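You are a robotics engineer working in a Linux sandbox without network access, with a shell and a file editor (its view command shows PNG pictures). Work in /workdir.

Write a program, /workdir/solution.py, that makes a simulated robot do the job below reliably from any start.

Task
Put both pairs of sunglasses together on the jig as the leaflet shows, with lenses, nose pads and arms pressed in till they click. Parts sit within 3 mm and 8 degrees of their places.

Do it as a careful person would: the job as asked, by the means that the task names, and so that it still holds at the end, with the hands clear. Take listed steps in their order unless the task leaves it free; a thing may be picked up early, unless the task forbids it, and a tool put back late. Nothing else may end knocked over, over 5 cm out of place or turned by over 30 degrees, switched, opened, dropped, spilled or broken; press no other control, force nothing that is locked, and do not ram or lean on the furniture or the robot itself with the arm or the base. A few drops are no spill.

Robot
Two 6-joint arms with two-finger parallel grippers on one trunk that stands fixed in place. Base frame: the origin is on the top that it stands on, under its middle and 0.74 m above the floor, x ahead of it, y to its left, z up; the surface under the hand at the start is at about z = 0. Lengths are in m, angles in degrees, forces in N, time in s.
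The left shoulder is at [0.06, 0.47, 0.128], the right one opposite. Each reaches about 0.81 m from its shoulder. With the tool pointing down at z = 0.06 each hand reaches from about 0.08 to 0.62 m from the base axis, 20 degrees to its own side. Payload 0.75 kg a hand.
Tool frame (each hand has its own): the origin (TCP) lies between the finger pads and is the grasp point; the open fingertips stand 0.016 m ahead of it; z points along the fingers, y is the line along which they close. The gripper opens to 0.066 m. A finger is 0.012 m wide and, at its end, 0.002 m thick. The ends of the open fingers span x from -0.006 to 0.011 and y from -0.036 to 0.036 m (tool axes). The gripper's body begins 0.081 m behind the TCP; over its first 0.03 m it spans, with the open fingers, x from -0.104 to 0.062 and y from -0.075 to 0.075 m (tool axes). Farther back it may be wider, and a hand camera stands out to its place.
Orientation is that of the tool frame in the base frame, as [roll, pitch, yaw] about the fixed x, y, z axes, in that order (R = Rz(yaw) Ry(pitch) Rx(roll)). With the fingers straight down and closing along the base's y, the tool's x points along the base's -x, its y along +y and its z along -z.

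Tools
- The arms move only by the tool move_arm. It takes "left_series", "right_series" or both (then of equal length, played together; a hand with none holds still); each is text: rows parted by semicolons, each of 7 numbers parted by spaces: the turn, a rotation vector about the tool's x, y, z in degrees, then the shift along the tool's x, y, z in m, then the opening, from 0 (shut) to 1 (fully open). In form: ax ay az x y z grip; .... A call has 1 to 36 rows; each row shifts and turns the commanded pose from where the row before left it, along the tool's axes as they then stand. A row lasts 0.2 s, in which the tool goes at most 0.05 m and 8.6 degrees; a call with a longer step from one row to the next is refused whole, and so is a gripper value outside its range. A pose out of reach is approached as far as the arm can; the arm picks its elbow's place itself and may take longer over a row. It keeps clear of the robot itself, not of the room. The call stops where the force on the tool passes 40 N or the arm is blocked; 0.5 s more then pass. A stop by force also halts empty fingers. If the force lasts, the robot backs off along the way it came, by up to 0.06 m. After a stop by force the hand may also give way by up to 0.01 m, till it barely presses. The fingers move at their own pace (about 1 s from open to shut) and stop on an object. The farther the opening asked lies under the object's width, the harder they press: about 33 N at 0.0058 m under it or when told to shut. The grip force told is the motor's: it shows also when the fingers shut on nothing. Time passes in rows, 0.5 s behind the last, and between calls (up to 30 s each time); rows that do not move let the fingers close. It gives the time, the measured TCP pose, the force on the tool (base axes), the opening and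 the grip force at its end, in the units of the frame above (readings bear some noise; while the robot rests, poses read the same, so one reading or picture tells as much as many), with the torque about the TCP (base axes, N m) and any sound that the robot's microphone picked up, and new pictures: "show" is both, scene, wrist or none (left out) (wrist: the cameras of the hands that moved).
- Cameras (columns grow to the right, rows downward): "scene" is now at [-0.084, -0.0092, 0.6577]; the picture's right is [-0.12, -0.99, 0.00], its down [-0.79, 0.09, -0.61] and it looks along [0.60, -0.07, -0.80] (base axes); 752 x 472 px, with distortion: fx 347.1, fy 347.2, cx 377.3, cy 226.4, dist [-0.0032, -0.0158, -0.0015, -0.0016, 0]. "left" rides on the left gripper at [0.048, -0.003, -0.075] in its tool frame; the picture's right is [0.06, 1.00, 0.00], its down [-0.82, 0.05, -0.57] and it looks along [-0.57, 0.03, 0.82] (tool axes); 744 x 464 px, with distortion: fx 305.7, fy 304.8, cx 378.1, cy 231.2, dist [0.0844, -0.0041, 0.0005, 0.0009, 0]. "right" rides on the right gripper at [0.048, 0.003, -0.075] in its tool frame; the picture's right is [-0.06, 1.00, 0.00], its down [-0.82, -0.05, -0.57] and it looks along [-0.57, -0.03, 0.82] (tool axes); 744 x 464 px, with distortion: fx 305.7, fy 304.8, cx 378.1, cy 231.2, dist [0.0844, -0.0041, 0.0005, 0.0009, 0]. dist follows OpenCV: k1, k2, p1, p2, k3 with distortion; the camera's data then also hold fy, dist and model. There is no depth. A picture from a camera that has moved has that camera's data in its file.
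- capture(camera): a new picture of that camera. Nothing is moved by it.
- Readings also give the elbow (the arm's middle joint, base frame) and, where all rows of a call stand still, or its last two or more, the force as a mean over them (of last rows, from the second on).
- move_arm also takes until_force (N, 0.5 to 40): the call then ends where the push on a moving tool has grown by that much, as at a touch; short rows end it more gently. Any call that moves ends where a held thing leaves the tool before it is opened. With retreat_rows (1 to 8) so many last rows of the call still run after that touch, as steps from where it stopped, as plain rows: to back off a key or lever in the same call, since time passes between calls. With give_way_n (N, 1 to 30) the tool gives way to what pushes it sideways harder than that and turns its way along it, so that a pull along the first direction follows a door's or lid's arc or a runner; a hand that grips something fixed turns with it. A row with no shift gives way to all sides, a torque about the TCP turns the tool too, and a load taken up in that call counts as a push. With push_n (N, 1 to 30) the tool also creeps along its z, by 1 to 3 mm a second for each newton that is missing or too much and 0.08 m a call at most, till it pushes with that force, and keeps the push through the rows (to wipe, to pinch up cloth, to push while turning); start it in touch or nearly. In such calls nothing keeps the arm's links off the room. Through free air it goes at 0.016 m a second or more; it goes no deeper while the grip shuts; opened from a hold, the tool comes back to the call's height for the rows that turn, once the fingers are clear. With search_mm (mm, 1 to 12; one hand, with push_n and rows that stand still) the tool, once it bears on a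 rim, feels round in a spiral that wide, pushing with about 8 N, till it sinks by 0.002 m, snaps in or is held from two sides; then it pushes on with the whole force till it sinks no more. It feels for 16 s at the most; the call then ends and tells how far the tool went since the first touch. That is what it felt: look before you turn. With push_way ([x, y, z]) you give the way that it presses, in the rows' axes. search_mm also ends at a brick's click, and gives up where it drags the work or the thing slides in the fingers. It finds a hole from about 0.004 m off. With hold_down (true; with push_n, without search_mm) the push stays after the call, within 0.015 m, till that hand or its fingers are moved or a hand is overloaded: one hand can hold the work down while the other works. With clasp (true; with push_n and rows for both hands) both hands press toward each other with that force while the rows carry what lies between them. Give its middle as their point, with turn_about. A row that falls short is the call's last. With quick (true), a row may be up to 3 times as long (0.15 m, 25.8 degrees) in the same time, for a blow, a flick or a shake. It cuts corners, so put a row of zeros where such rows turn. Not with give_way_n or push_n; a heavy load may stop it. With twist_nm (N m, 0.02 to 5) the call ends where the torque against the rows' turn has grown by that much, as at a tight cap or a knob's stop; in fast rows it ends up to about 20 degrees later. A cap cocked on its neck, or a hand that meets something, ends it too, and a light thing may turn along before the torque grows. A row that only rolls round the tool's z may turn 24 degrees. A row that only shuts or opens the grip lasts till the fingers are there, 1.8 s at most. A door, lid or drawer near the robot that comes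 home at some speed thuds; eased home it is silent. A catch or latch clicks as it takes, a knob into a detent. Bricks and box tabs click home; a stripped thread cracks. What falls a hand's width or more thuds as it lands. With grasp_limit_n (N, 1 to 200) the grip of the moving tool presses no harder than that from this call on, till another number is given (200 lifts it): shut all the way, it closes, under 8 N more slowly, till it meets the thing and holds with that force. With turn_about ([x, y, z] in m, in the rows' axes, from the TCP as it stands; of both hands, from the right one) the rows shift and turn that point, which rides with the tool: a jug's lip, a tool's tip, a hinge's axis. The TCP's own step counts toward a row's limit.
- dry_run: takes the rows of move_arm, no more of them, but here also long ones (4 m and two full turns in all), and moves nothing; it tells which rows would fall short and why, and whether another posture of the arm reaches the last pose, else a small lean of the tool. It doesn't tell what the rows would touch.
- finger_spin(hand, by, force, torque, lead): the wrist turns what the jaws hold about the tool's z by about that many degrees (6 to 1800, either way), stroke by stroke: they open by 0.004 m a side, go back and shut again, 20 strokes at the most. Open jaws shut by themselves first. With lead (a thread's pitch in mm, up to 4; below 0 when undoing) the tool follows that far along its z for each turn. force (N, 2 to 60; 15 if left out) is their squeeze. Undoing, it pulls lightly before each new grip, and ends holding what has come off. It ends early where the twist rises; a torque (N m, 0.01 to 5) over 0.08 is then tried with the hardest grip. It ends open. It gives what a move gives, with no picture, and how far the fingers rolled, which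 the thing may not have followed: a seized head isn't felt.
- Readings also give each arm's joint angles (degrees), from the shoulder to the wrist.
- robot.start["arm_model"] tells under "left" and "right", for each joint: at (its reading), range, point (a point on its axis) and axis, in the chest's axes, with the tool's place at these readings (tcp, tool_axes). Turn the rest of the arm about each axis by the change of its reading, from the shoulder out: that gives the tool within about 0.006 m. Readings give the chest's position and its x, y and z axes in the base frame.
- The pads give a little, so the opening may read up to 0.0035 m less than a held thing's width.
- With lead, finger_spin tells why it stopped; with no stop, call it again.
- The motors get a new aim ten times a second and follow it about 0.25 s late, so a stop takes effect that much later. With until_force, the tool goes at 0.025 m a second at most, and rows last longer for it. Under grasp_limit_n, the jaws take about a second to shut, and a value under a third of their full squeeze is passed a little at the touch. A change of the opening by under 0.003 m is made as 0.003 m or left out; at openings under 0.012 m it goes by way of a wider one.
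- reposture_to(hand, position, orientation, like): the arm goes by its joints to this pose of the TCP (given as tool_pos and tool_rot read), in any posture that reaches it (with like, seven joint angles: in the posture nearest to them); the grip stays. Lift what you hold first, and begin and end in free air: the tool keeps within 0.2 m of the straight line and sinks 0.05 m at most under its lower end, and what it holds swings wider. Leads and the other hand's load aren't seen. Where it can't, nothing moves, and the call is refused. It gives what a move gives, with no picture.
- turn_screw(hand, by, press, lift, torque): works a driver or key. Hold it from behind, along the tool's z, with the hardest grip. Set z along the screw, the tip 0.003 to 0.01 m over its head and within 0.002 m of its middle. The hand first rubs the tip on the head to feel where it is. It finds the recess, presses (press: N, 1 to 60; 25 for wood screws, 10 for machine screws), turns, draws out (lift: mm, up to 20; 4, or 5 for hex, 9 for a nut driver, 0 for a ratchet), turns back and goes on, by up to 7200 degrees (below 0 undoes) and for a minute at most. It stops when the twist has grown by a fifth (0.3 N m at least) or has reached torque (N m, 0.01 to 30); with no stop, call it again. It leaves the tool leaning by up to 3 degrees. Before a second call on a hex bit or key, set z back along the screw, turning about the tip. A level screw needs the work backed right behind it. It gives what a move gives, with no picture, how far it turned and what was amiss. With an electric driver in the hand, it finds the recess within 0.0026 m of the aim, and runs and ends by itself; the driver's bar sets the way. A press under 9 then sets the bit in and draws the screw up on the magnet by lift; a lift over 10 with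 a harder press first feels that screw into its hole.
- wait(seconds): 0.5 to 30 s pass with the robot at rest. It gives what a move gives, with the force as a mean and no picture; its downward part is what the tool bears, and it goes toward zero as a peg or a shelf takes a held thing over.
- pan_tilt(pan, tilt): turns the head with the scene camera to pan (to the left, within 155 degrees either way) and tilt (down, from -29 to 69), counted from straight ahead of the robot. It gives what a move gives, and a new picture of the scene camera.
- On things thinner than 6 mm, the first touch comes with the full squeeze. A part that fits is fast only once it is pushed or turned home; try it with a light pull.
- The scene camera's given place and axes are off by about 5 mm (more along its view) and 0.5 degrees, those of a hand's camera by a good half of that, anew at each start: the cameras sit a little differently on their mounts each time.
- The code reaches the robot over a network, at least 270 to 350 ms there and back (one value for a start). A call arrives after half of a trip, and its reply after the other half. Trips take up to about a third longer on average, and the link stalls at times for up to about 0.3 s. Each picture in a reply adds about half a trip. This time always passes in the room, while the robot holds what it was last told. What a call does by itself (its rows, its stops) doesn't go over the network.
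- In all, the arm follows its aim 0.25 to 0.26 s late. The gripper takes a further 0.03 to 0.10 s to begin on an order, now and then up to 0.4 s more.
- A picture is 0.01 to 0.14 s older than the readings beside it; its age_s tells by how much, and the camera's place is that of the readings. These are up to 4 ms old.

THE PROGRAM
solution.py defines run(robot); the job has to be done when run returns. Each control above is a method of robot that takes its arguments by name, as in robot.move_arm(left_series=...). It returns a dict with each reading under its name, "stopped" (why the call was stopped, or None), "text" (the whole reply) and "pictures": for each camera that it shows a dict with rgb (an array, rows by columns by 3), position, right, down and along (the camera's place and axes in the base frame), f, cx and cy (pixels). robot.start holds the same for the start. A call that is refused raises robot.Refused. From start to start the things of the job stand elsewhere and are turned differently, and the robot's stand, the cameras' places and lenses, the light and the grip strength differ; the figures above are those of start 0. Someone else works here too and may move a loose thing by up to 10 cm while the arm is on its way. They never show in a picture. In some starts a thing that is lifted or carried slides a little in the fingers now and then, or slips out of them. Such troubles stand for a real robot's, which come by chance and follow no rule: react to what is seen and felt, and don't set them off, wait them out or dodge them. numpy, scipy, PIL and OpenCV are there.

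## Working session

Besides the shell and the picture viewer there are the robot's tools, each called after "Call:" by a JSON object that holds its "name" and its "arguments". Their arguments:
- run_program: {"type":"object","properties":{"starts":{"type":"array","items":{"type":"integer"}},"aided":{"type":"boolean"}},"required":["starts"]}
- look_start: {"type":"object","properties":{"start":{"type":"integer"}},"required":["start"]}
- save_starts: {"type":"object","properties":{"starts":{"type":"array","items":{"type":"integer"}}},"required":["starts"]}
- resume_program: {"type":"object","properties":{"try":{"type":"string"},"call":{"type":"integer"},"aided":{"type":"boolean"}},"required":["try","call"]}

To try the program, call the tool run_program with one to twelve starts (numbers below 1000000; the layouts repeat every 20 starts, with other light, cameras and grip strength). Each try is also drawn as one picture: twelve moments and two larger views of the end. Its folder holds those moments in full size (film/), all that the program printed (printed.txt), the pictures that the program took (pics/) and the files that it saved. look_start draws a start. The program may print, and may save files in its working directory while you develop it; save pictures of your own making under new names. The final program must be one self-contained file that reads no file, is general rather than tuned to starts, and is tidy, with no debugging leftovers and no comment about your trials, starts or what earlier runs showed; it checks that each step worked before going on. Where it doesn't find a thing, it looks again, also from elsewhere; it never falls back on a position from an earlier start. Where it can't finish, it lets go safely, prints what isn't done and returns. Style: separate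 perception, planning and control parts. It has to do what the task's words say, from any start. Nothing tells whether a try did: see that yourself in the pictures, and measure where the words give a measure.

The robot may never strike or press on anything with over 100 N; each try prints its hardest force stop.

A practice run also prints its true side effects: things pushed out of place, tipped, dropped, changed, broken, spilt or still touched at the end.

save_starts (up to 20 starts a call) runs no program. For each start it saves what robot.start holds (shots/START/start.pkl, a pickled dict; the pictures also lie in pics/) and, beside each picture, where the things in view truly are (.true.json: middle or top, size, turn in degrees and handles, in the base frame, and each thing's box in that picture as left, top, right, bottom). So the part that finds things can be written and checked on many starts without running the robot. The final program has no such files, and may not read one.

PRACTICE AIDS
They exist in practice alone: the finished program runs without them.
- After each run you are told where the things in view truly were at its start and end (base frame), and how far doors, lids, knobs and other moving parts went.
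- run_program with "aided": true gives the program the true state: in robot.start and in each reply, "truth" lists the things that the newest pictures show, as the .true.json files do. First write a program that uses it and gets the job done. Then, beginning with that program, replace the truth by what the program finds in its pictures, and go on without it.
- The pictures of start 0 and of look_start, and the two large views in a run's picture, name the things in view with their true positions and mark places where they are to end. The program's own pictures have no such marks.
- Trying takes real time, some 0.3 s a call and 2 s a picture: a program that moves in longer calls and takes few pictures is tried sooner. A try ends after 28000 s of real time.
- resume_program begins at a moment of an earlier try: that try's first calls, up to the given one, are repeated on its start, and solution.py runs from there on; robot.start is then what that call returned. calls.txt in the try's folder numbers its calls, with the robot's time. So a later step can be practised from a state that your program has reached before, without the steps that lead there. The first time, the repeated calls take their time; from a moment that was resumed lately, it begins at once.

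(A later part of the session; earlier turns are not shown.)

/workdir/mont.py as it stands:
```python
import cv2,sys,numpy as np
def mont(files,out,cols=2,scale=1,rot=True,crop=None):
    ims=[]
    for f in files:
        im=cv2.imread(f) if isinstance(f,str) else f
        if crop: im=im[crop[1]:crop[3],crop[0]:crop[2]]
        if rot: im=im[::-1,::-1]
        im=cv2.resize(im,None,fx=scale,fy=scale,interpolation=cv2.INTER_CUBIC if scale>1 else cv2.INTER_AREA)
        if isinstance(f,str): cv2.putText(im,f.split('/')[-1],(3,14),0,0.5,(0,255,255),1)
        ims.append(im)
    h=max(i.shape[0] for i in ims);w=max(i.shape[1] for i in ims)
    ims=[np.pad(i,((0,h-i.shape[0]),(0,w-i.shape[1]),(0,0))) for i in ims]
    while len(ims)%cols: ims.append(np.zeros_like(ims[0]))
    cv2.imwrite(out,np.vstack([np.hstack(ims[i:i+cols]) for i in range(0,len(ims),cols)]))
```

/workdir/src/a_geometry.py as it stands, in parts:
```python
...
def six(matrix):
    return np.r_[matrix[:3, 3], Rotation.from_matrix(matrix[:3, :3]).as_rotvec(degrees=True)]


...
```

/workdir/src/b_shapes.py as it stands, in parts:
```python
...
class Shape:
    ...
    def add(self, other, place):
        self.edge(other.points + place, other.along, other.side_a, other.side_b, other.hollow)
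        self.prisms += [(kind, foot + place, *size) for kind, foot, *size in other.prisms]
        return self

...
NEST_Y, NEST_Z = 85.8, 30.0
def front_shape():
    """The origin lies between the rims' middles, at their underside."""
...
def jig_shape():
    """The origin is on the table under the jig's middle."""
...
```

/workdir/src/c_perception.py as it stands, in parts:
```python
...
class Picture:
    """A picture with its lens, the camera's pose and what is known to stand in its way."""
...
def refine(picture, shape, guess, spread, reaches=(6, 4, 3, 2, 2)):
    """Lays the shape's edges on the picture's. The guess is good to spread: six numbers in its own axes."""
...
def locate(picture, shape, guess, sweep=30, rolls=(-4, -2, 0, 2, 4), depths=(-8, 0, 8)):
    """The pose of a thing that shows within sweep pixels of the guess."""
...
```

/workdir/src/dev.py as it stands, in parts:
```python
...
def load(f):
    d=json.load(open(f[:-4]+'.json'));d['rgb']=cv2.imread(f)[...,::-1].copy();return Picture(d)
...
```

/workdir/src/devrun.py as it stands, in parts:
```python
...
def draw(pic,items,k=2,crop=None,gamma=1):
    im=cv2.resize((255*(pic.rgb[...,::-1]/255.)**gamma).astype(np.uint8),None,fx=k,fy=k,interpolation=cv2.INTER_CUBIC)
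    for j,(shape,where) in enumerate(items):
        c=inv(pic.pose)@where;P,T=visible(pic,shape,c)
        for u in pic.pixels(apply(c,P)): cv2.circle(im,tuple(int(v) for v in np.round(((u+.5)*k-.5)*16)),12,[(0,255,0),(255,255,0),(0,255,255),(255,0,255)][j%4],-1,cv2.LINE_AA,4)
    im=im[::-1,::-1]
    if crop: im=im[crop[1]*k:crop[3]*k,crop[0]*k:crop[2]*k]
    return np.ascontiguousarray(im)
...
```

View /workdir/pics/a.png

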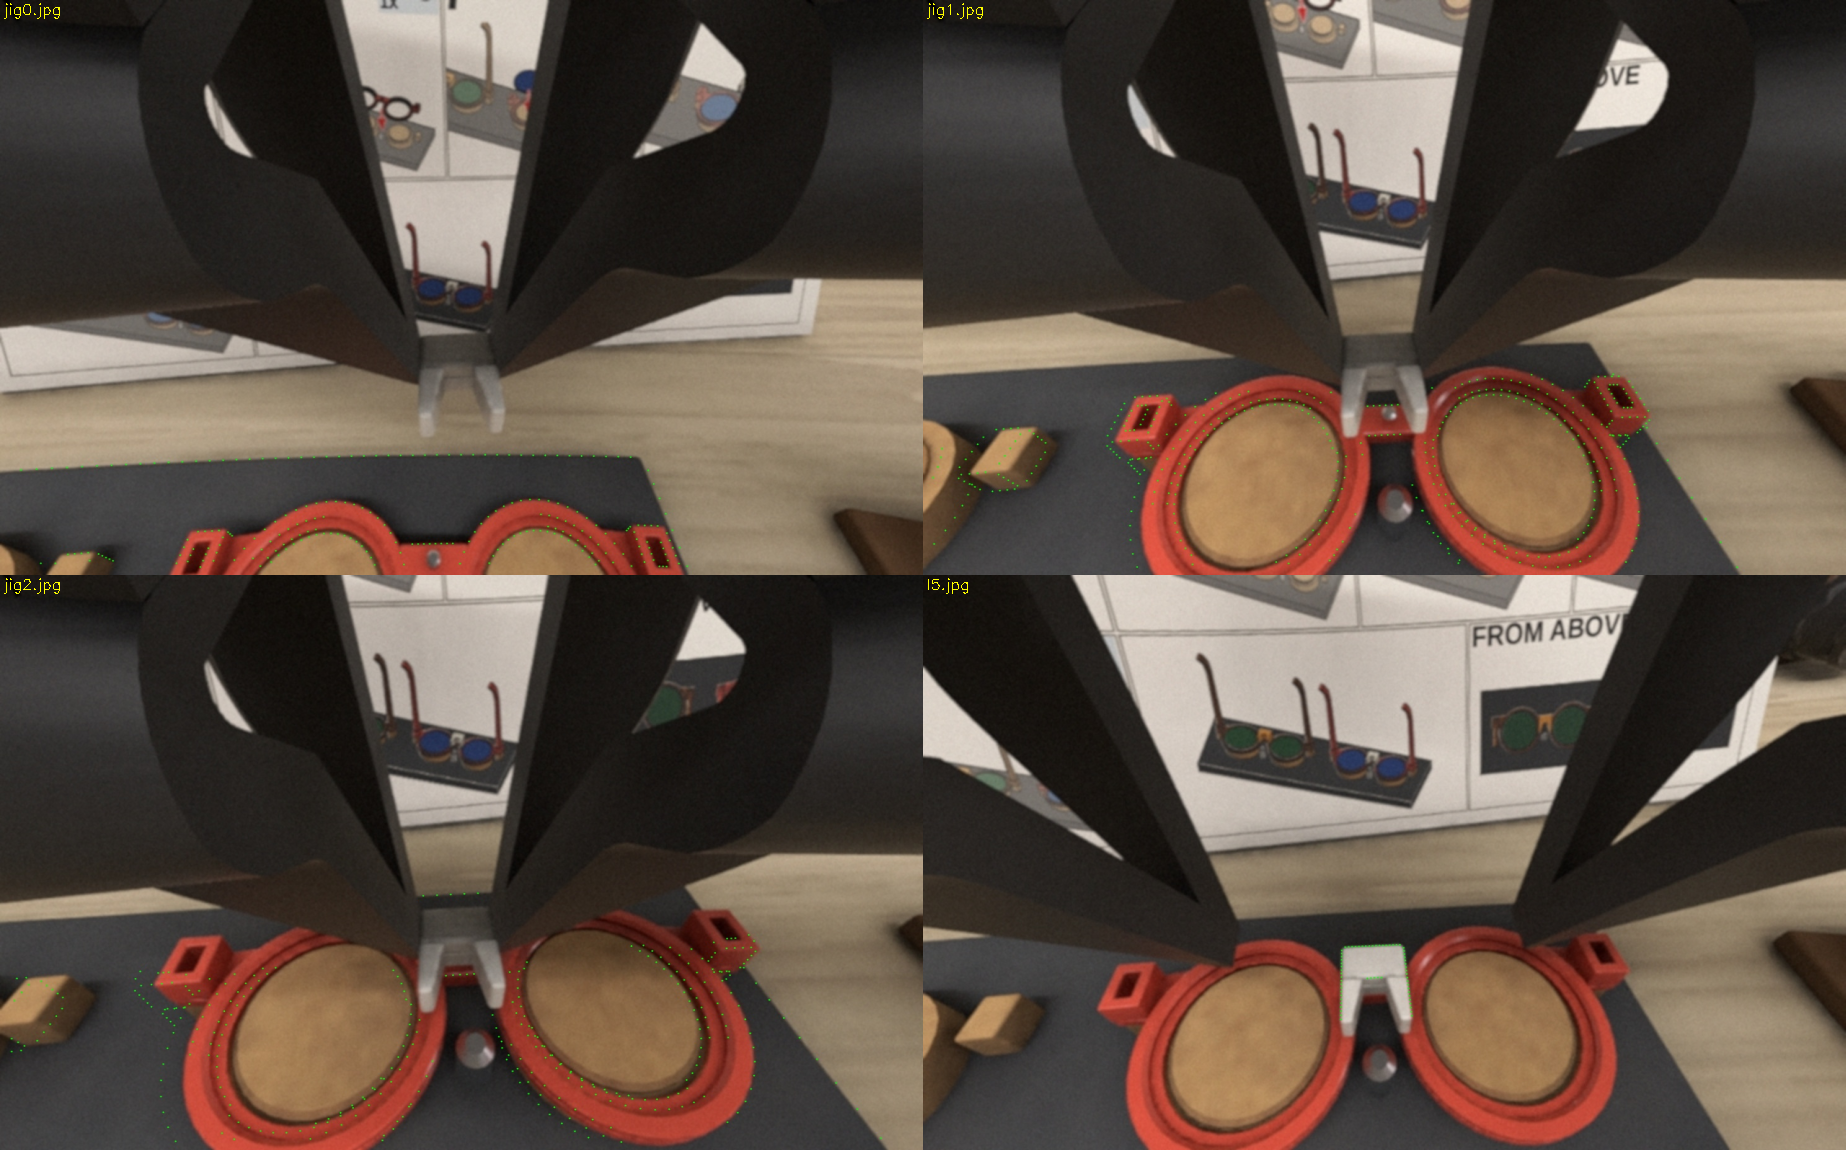

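View /workdir/pics/b.png

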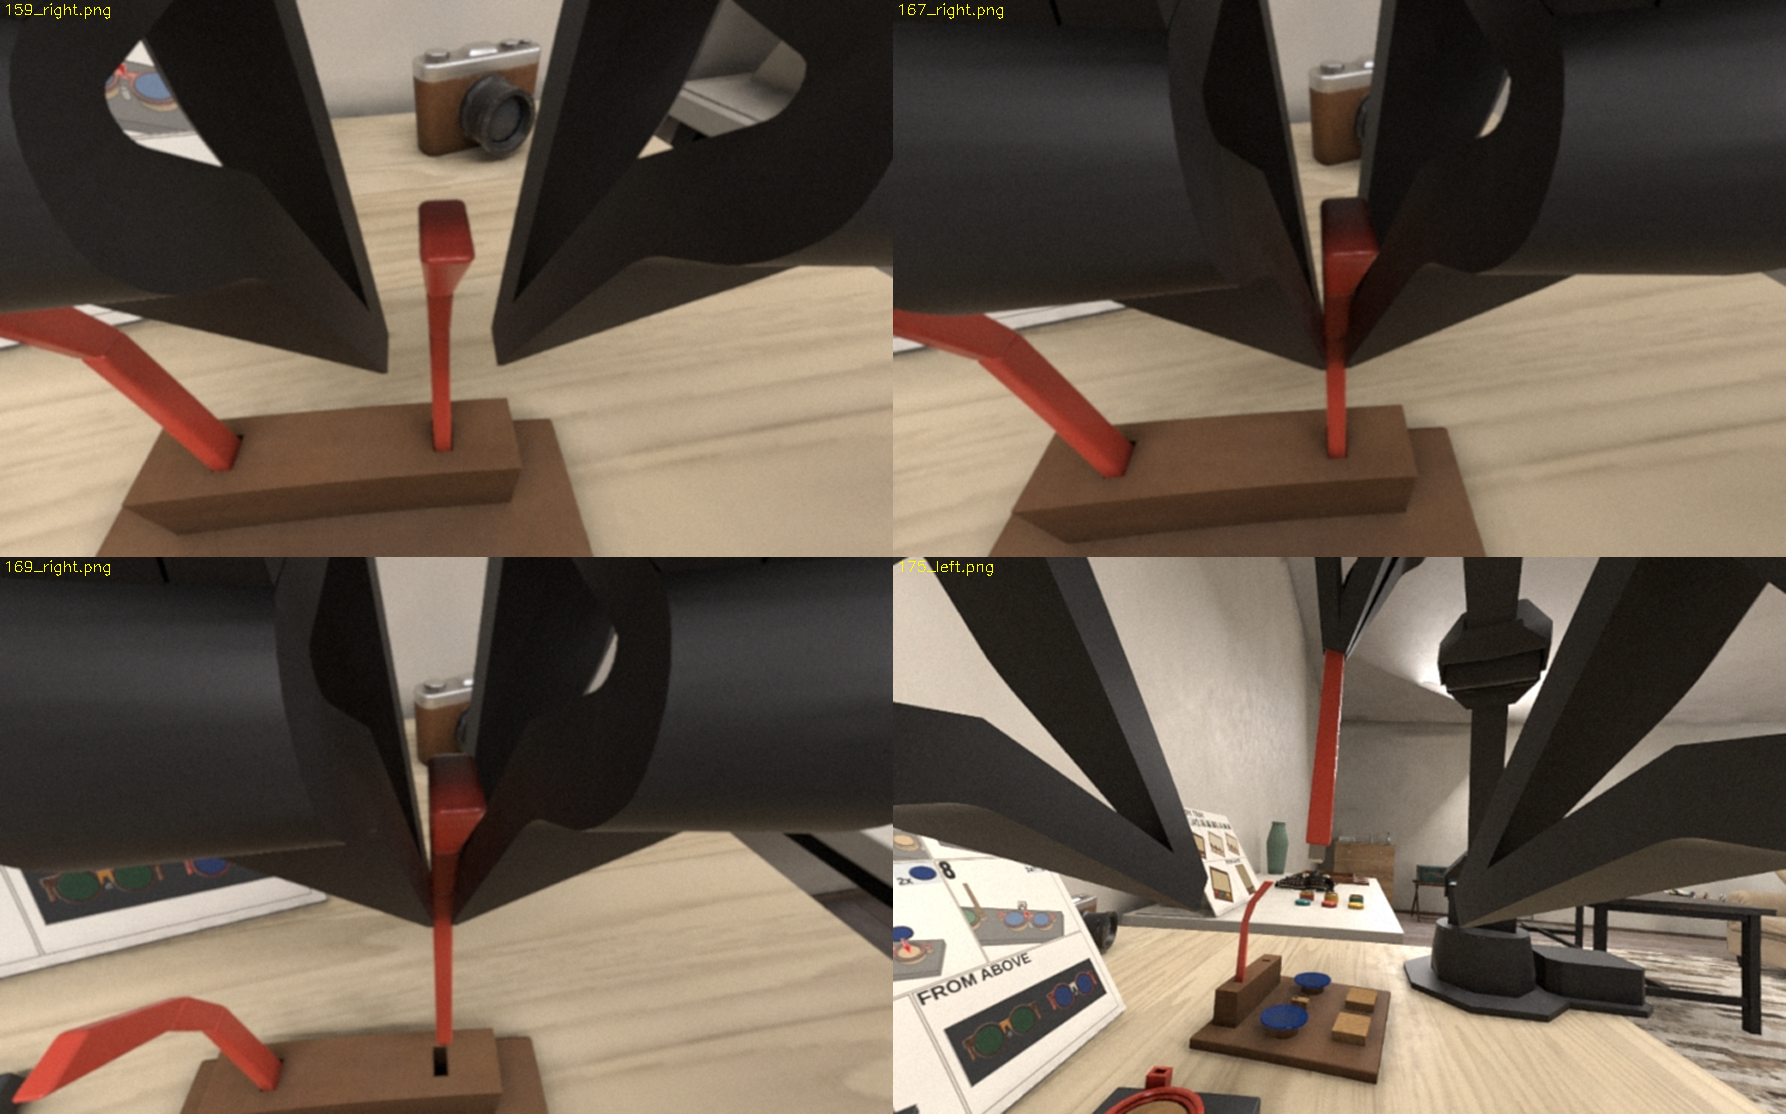

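```bash
cd /workdir && cat > off.py <<'E'
for _f in ['a_geometry','b_shapes','c_perception','dev']: exec(open(f'/workdir/src/{_f}.py').read())
import time,glob,sys,os
from mont import mont
def pk(f):
    d,w=pickle.load(open(f,'rb'));p=Picture.__new__(Picture);p.__dict__.update(d)
    p.smooth=cv2.GaussianBlur(p.rgb.astype(np.float32),(0,0),0.7);p.size=np.array(p.rgb.shape[1::-1]);p._slopes=None
    return p,w
E
ls runs/*/*.pkl | tr '\n' ' '
cat > t.py <<'E'
from off import *
S=jig_shape().add(front_shape(),[0,-NEST_Y,NEST_Z])
for n in ['jig0','jig1','jig2']:
    p,w=pk(f'runs/024_start0/{n}.pkl');t=time.time()
    f=refine(p,S,w[0],[5,5,5,1,1,1]);t1=time.time()-t
    g=locate(p,S,w[0],16,(-2,-1,0,1,2),(-6,-4,-2,0,2,4,6));print(n,f.share,g.share,g.count,six(g.pose),t1,time.time()-t)
    cv2.imwrite(f'pics/{n}.png',draw(p,[(S,g.pose)],3,(80,250,660,464)))
mont(['pics/jig1.png','pics/jig2.png'],'pics/a.png',1,1,False)
E
python t.py
```

```text
runs/003_start0/log.pkl runs/004_start0/log.pkl runs/005_start0/log.pkl runs/011_start0/b0.pkl runs/011_start0/b1.pkl runs/011_start0/b2.pkl runs/011_start0/held.pkl runs/011_start0/jig0.pkl runs/011_start0/jig1.pkl runs/011_start0/jig2.pkl runs/011_start0/jig3.pkl runs/011_start0/jig4.pkl runs/011_start0/jig5.pkl runs/012_start0/b0.pkl runs/012_start0/b1.pkl runs/012_start0/b2.pkl runs/012_start0/f2.pkl runs/012_start0/f4.pkl runs/012_start0/f5.pkl runs/012_start0/held.pkl runs/012_start0/held1.pkl runs/012_start0/held3.pkl runs/012_start0/jig0.pkl runs/012_start0/jig1.pkl runs/012_start0/jig2.pkl runs/012_start0/jig4.pkl runs/012_start0/jig5.pkl runs/012_start0/l1.pkl runs/012_start0/l2.pkl runs/012_start0/l4.pkl runs/012_start0/l5.pkl runs/013_start0/log.pkl runs/013_start3/log.pkl runs/014_start0/log.pkl runs/015_start0/log.pkl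 runs/016_start0/log.pkl runs/018_start0/log.pkl runs/019_start0/log.pkl runs/019_start5/log.pkl runs/020_start0/log.pkl runs/021_start0/b0.pkl runs/021_start0/b1.pkl runs/021_start0/b2.pkl runs/021_start0/f2.pkl runs/021_start0/f3.pkl runs/021_start0/held.pkl runs/021_start0/held2.pkl runs/021_start0/held3.pkl runs/021_start0/jig0.pkl runs/021_start0/jig1.pkl runs/021_start0/jig2.pkl runs/021_start0/l1.pkl runs/021_start0/l2.pkl runs/022_start0/f3.pkl runs/022_start0/f4.pkl runs/022_start0/f5.pkl runs/022_start0/held3.pkl runs/022_start0/l4.pkl runs/022_start0/l5.pkl runs/023_start0/f3.pkl runs/023_start0/f4.pkl runs/023_start0/f5.pkl runs/023_start0/held3.pkl runs/023_start0/l4.pkl runs/023_start0/l5.pkl runs/024_start0/a0.pkl runs/024_start0/a1.pkl runs/024_start0/a2.pkl runs/024_start0/a3.pkl runs/024_start0/a4.pkl runs/024_start0/b0.pkl runs/024_start0/b1.pkl runs/024_start0/b2.pkl runs/024_start0/f2.pkl runs/024_start0/f5.pkl runs/024_start0/held.pkl runs/024_start0/held2.pkl runs/024_start0/jig0.pkl runs/024_start0/jig1.pkl runs/024_start0/jig2.pkl runs/024_start0/l1.pkl runs/024_start0/l2.pkl runs/024_start0/l5.pkl runs/024_start0/t0.pkl runs/024_start0/t1.pkl jig0 0.8697478991596639 0.8739495798319328 208 [348.71   7.28   1.4    1.06   0.57  -2.78] 0.0267484188079834 0.20149517059326172
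jig1 0.5496828752642706 0.702928870292887 336 [349.33   4.9    1.76   1.49   0.71  -3.1 ] 0.03361701965332031 0.23362946510314941
jig2 0.44680851063829785 0.6601123595505618 235 [349.6    4.37   2.19   1.81   1.03  -3.05] 0.03077220916748047 0.21189498901367188
```

View /workdir/pics/a.png

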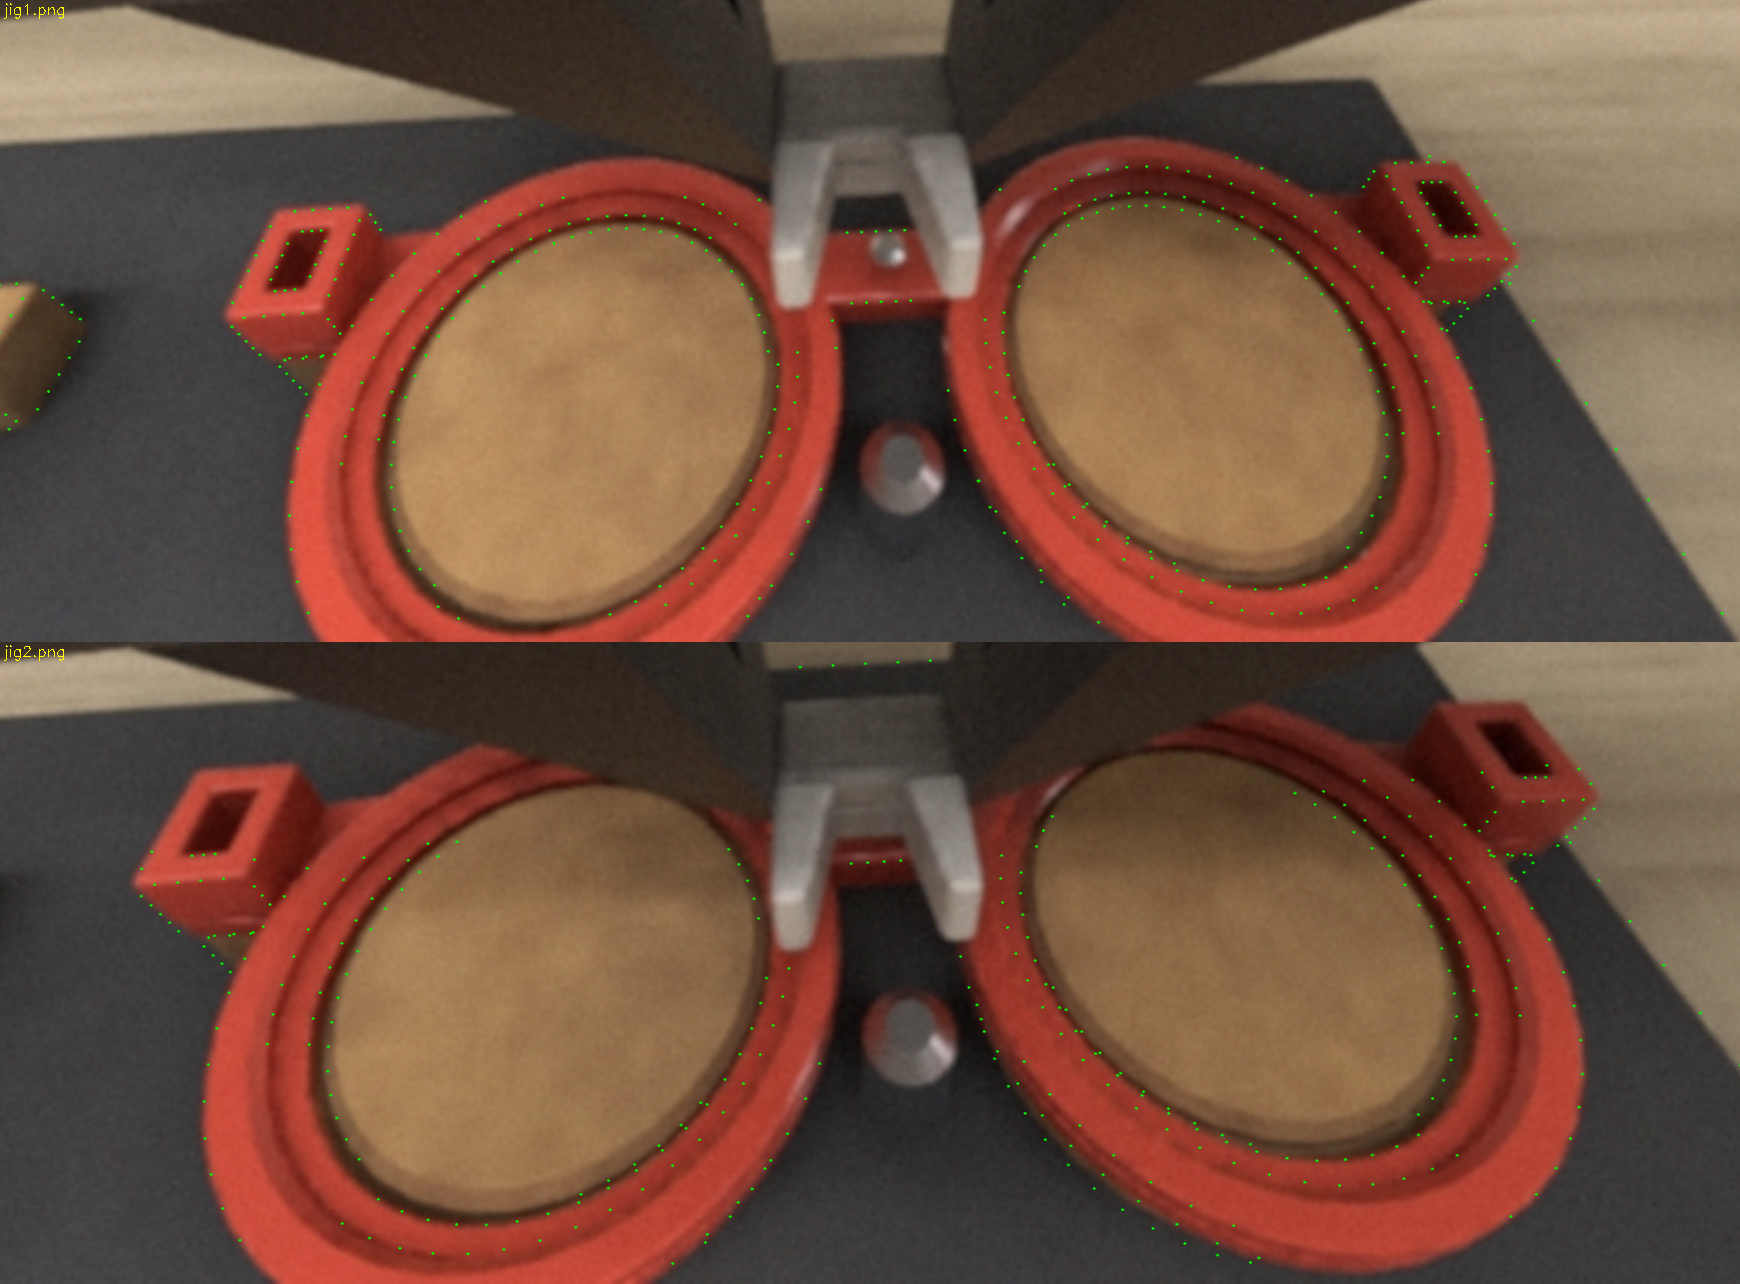

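```bash
cd /workdir && cat > t.py <<'E'
from off import *
ims=[]
for f,c in [('024_start0/jig2',(100,270,380,464)),('024_start0/jig1',(340,280,620,464)),('023_start0/f5',(200,230,480,424)),('011_start0/jig5',(200,230,480,424))]:
    p,w=pk(f'runs/{f}.pkl');ims.append(draw(p,[],3,c,0.7))
mont(ims,'pics/a.png',2,1,False)
fs=['011_start0/b1','011_start0/b2','011_start0/jig5','012_start0/jig0','012_start0/jig1','012_start0/jig2','012_start0/jig4','012_start0/jig5','021_start0/jig0','021_start0/jig1','021_start0/jig2','022_start0/f5','023_start0/f5','024_start0/f5','024_start0/b0','024_start0/b1']
mont([draw(pk(f'runs/{f}.pkl')[0],[],1) for f in fs],'pics/b.png',4,.62,False)
E
python t.py
```

```text
(no output)
```

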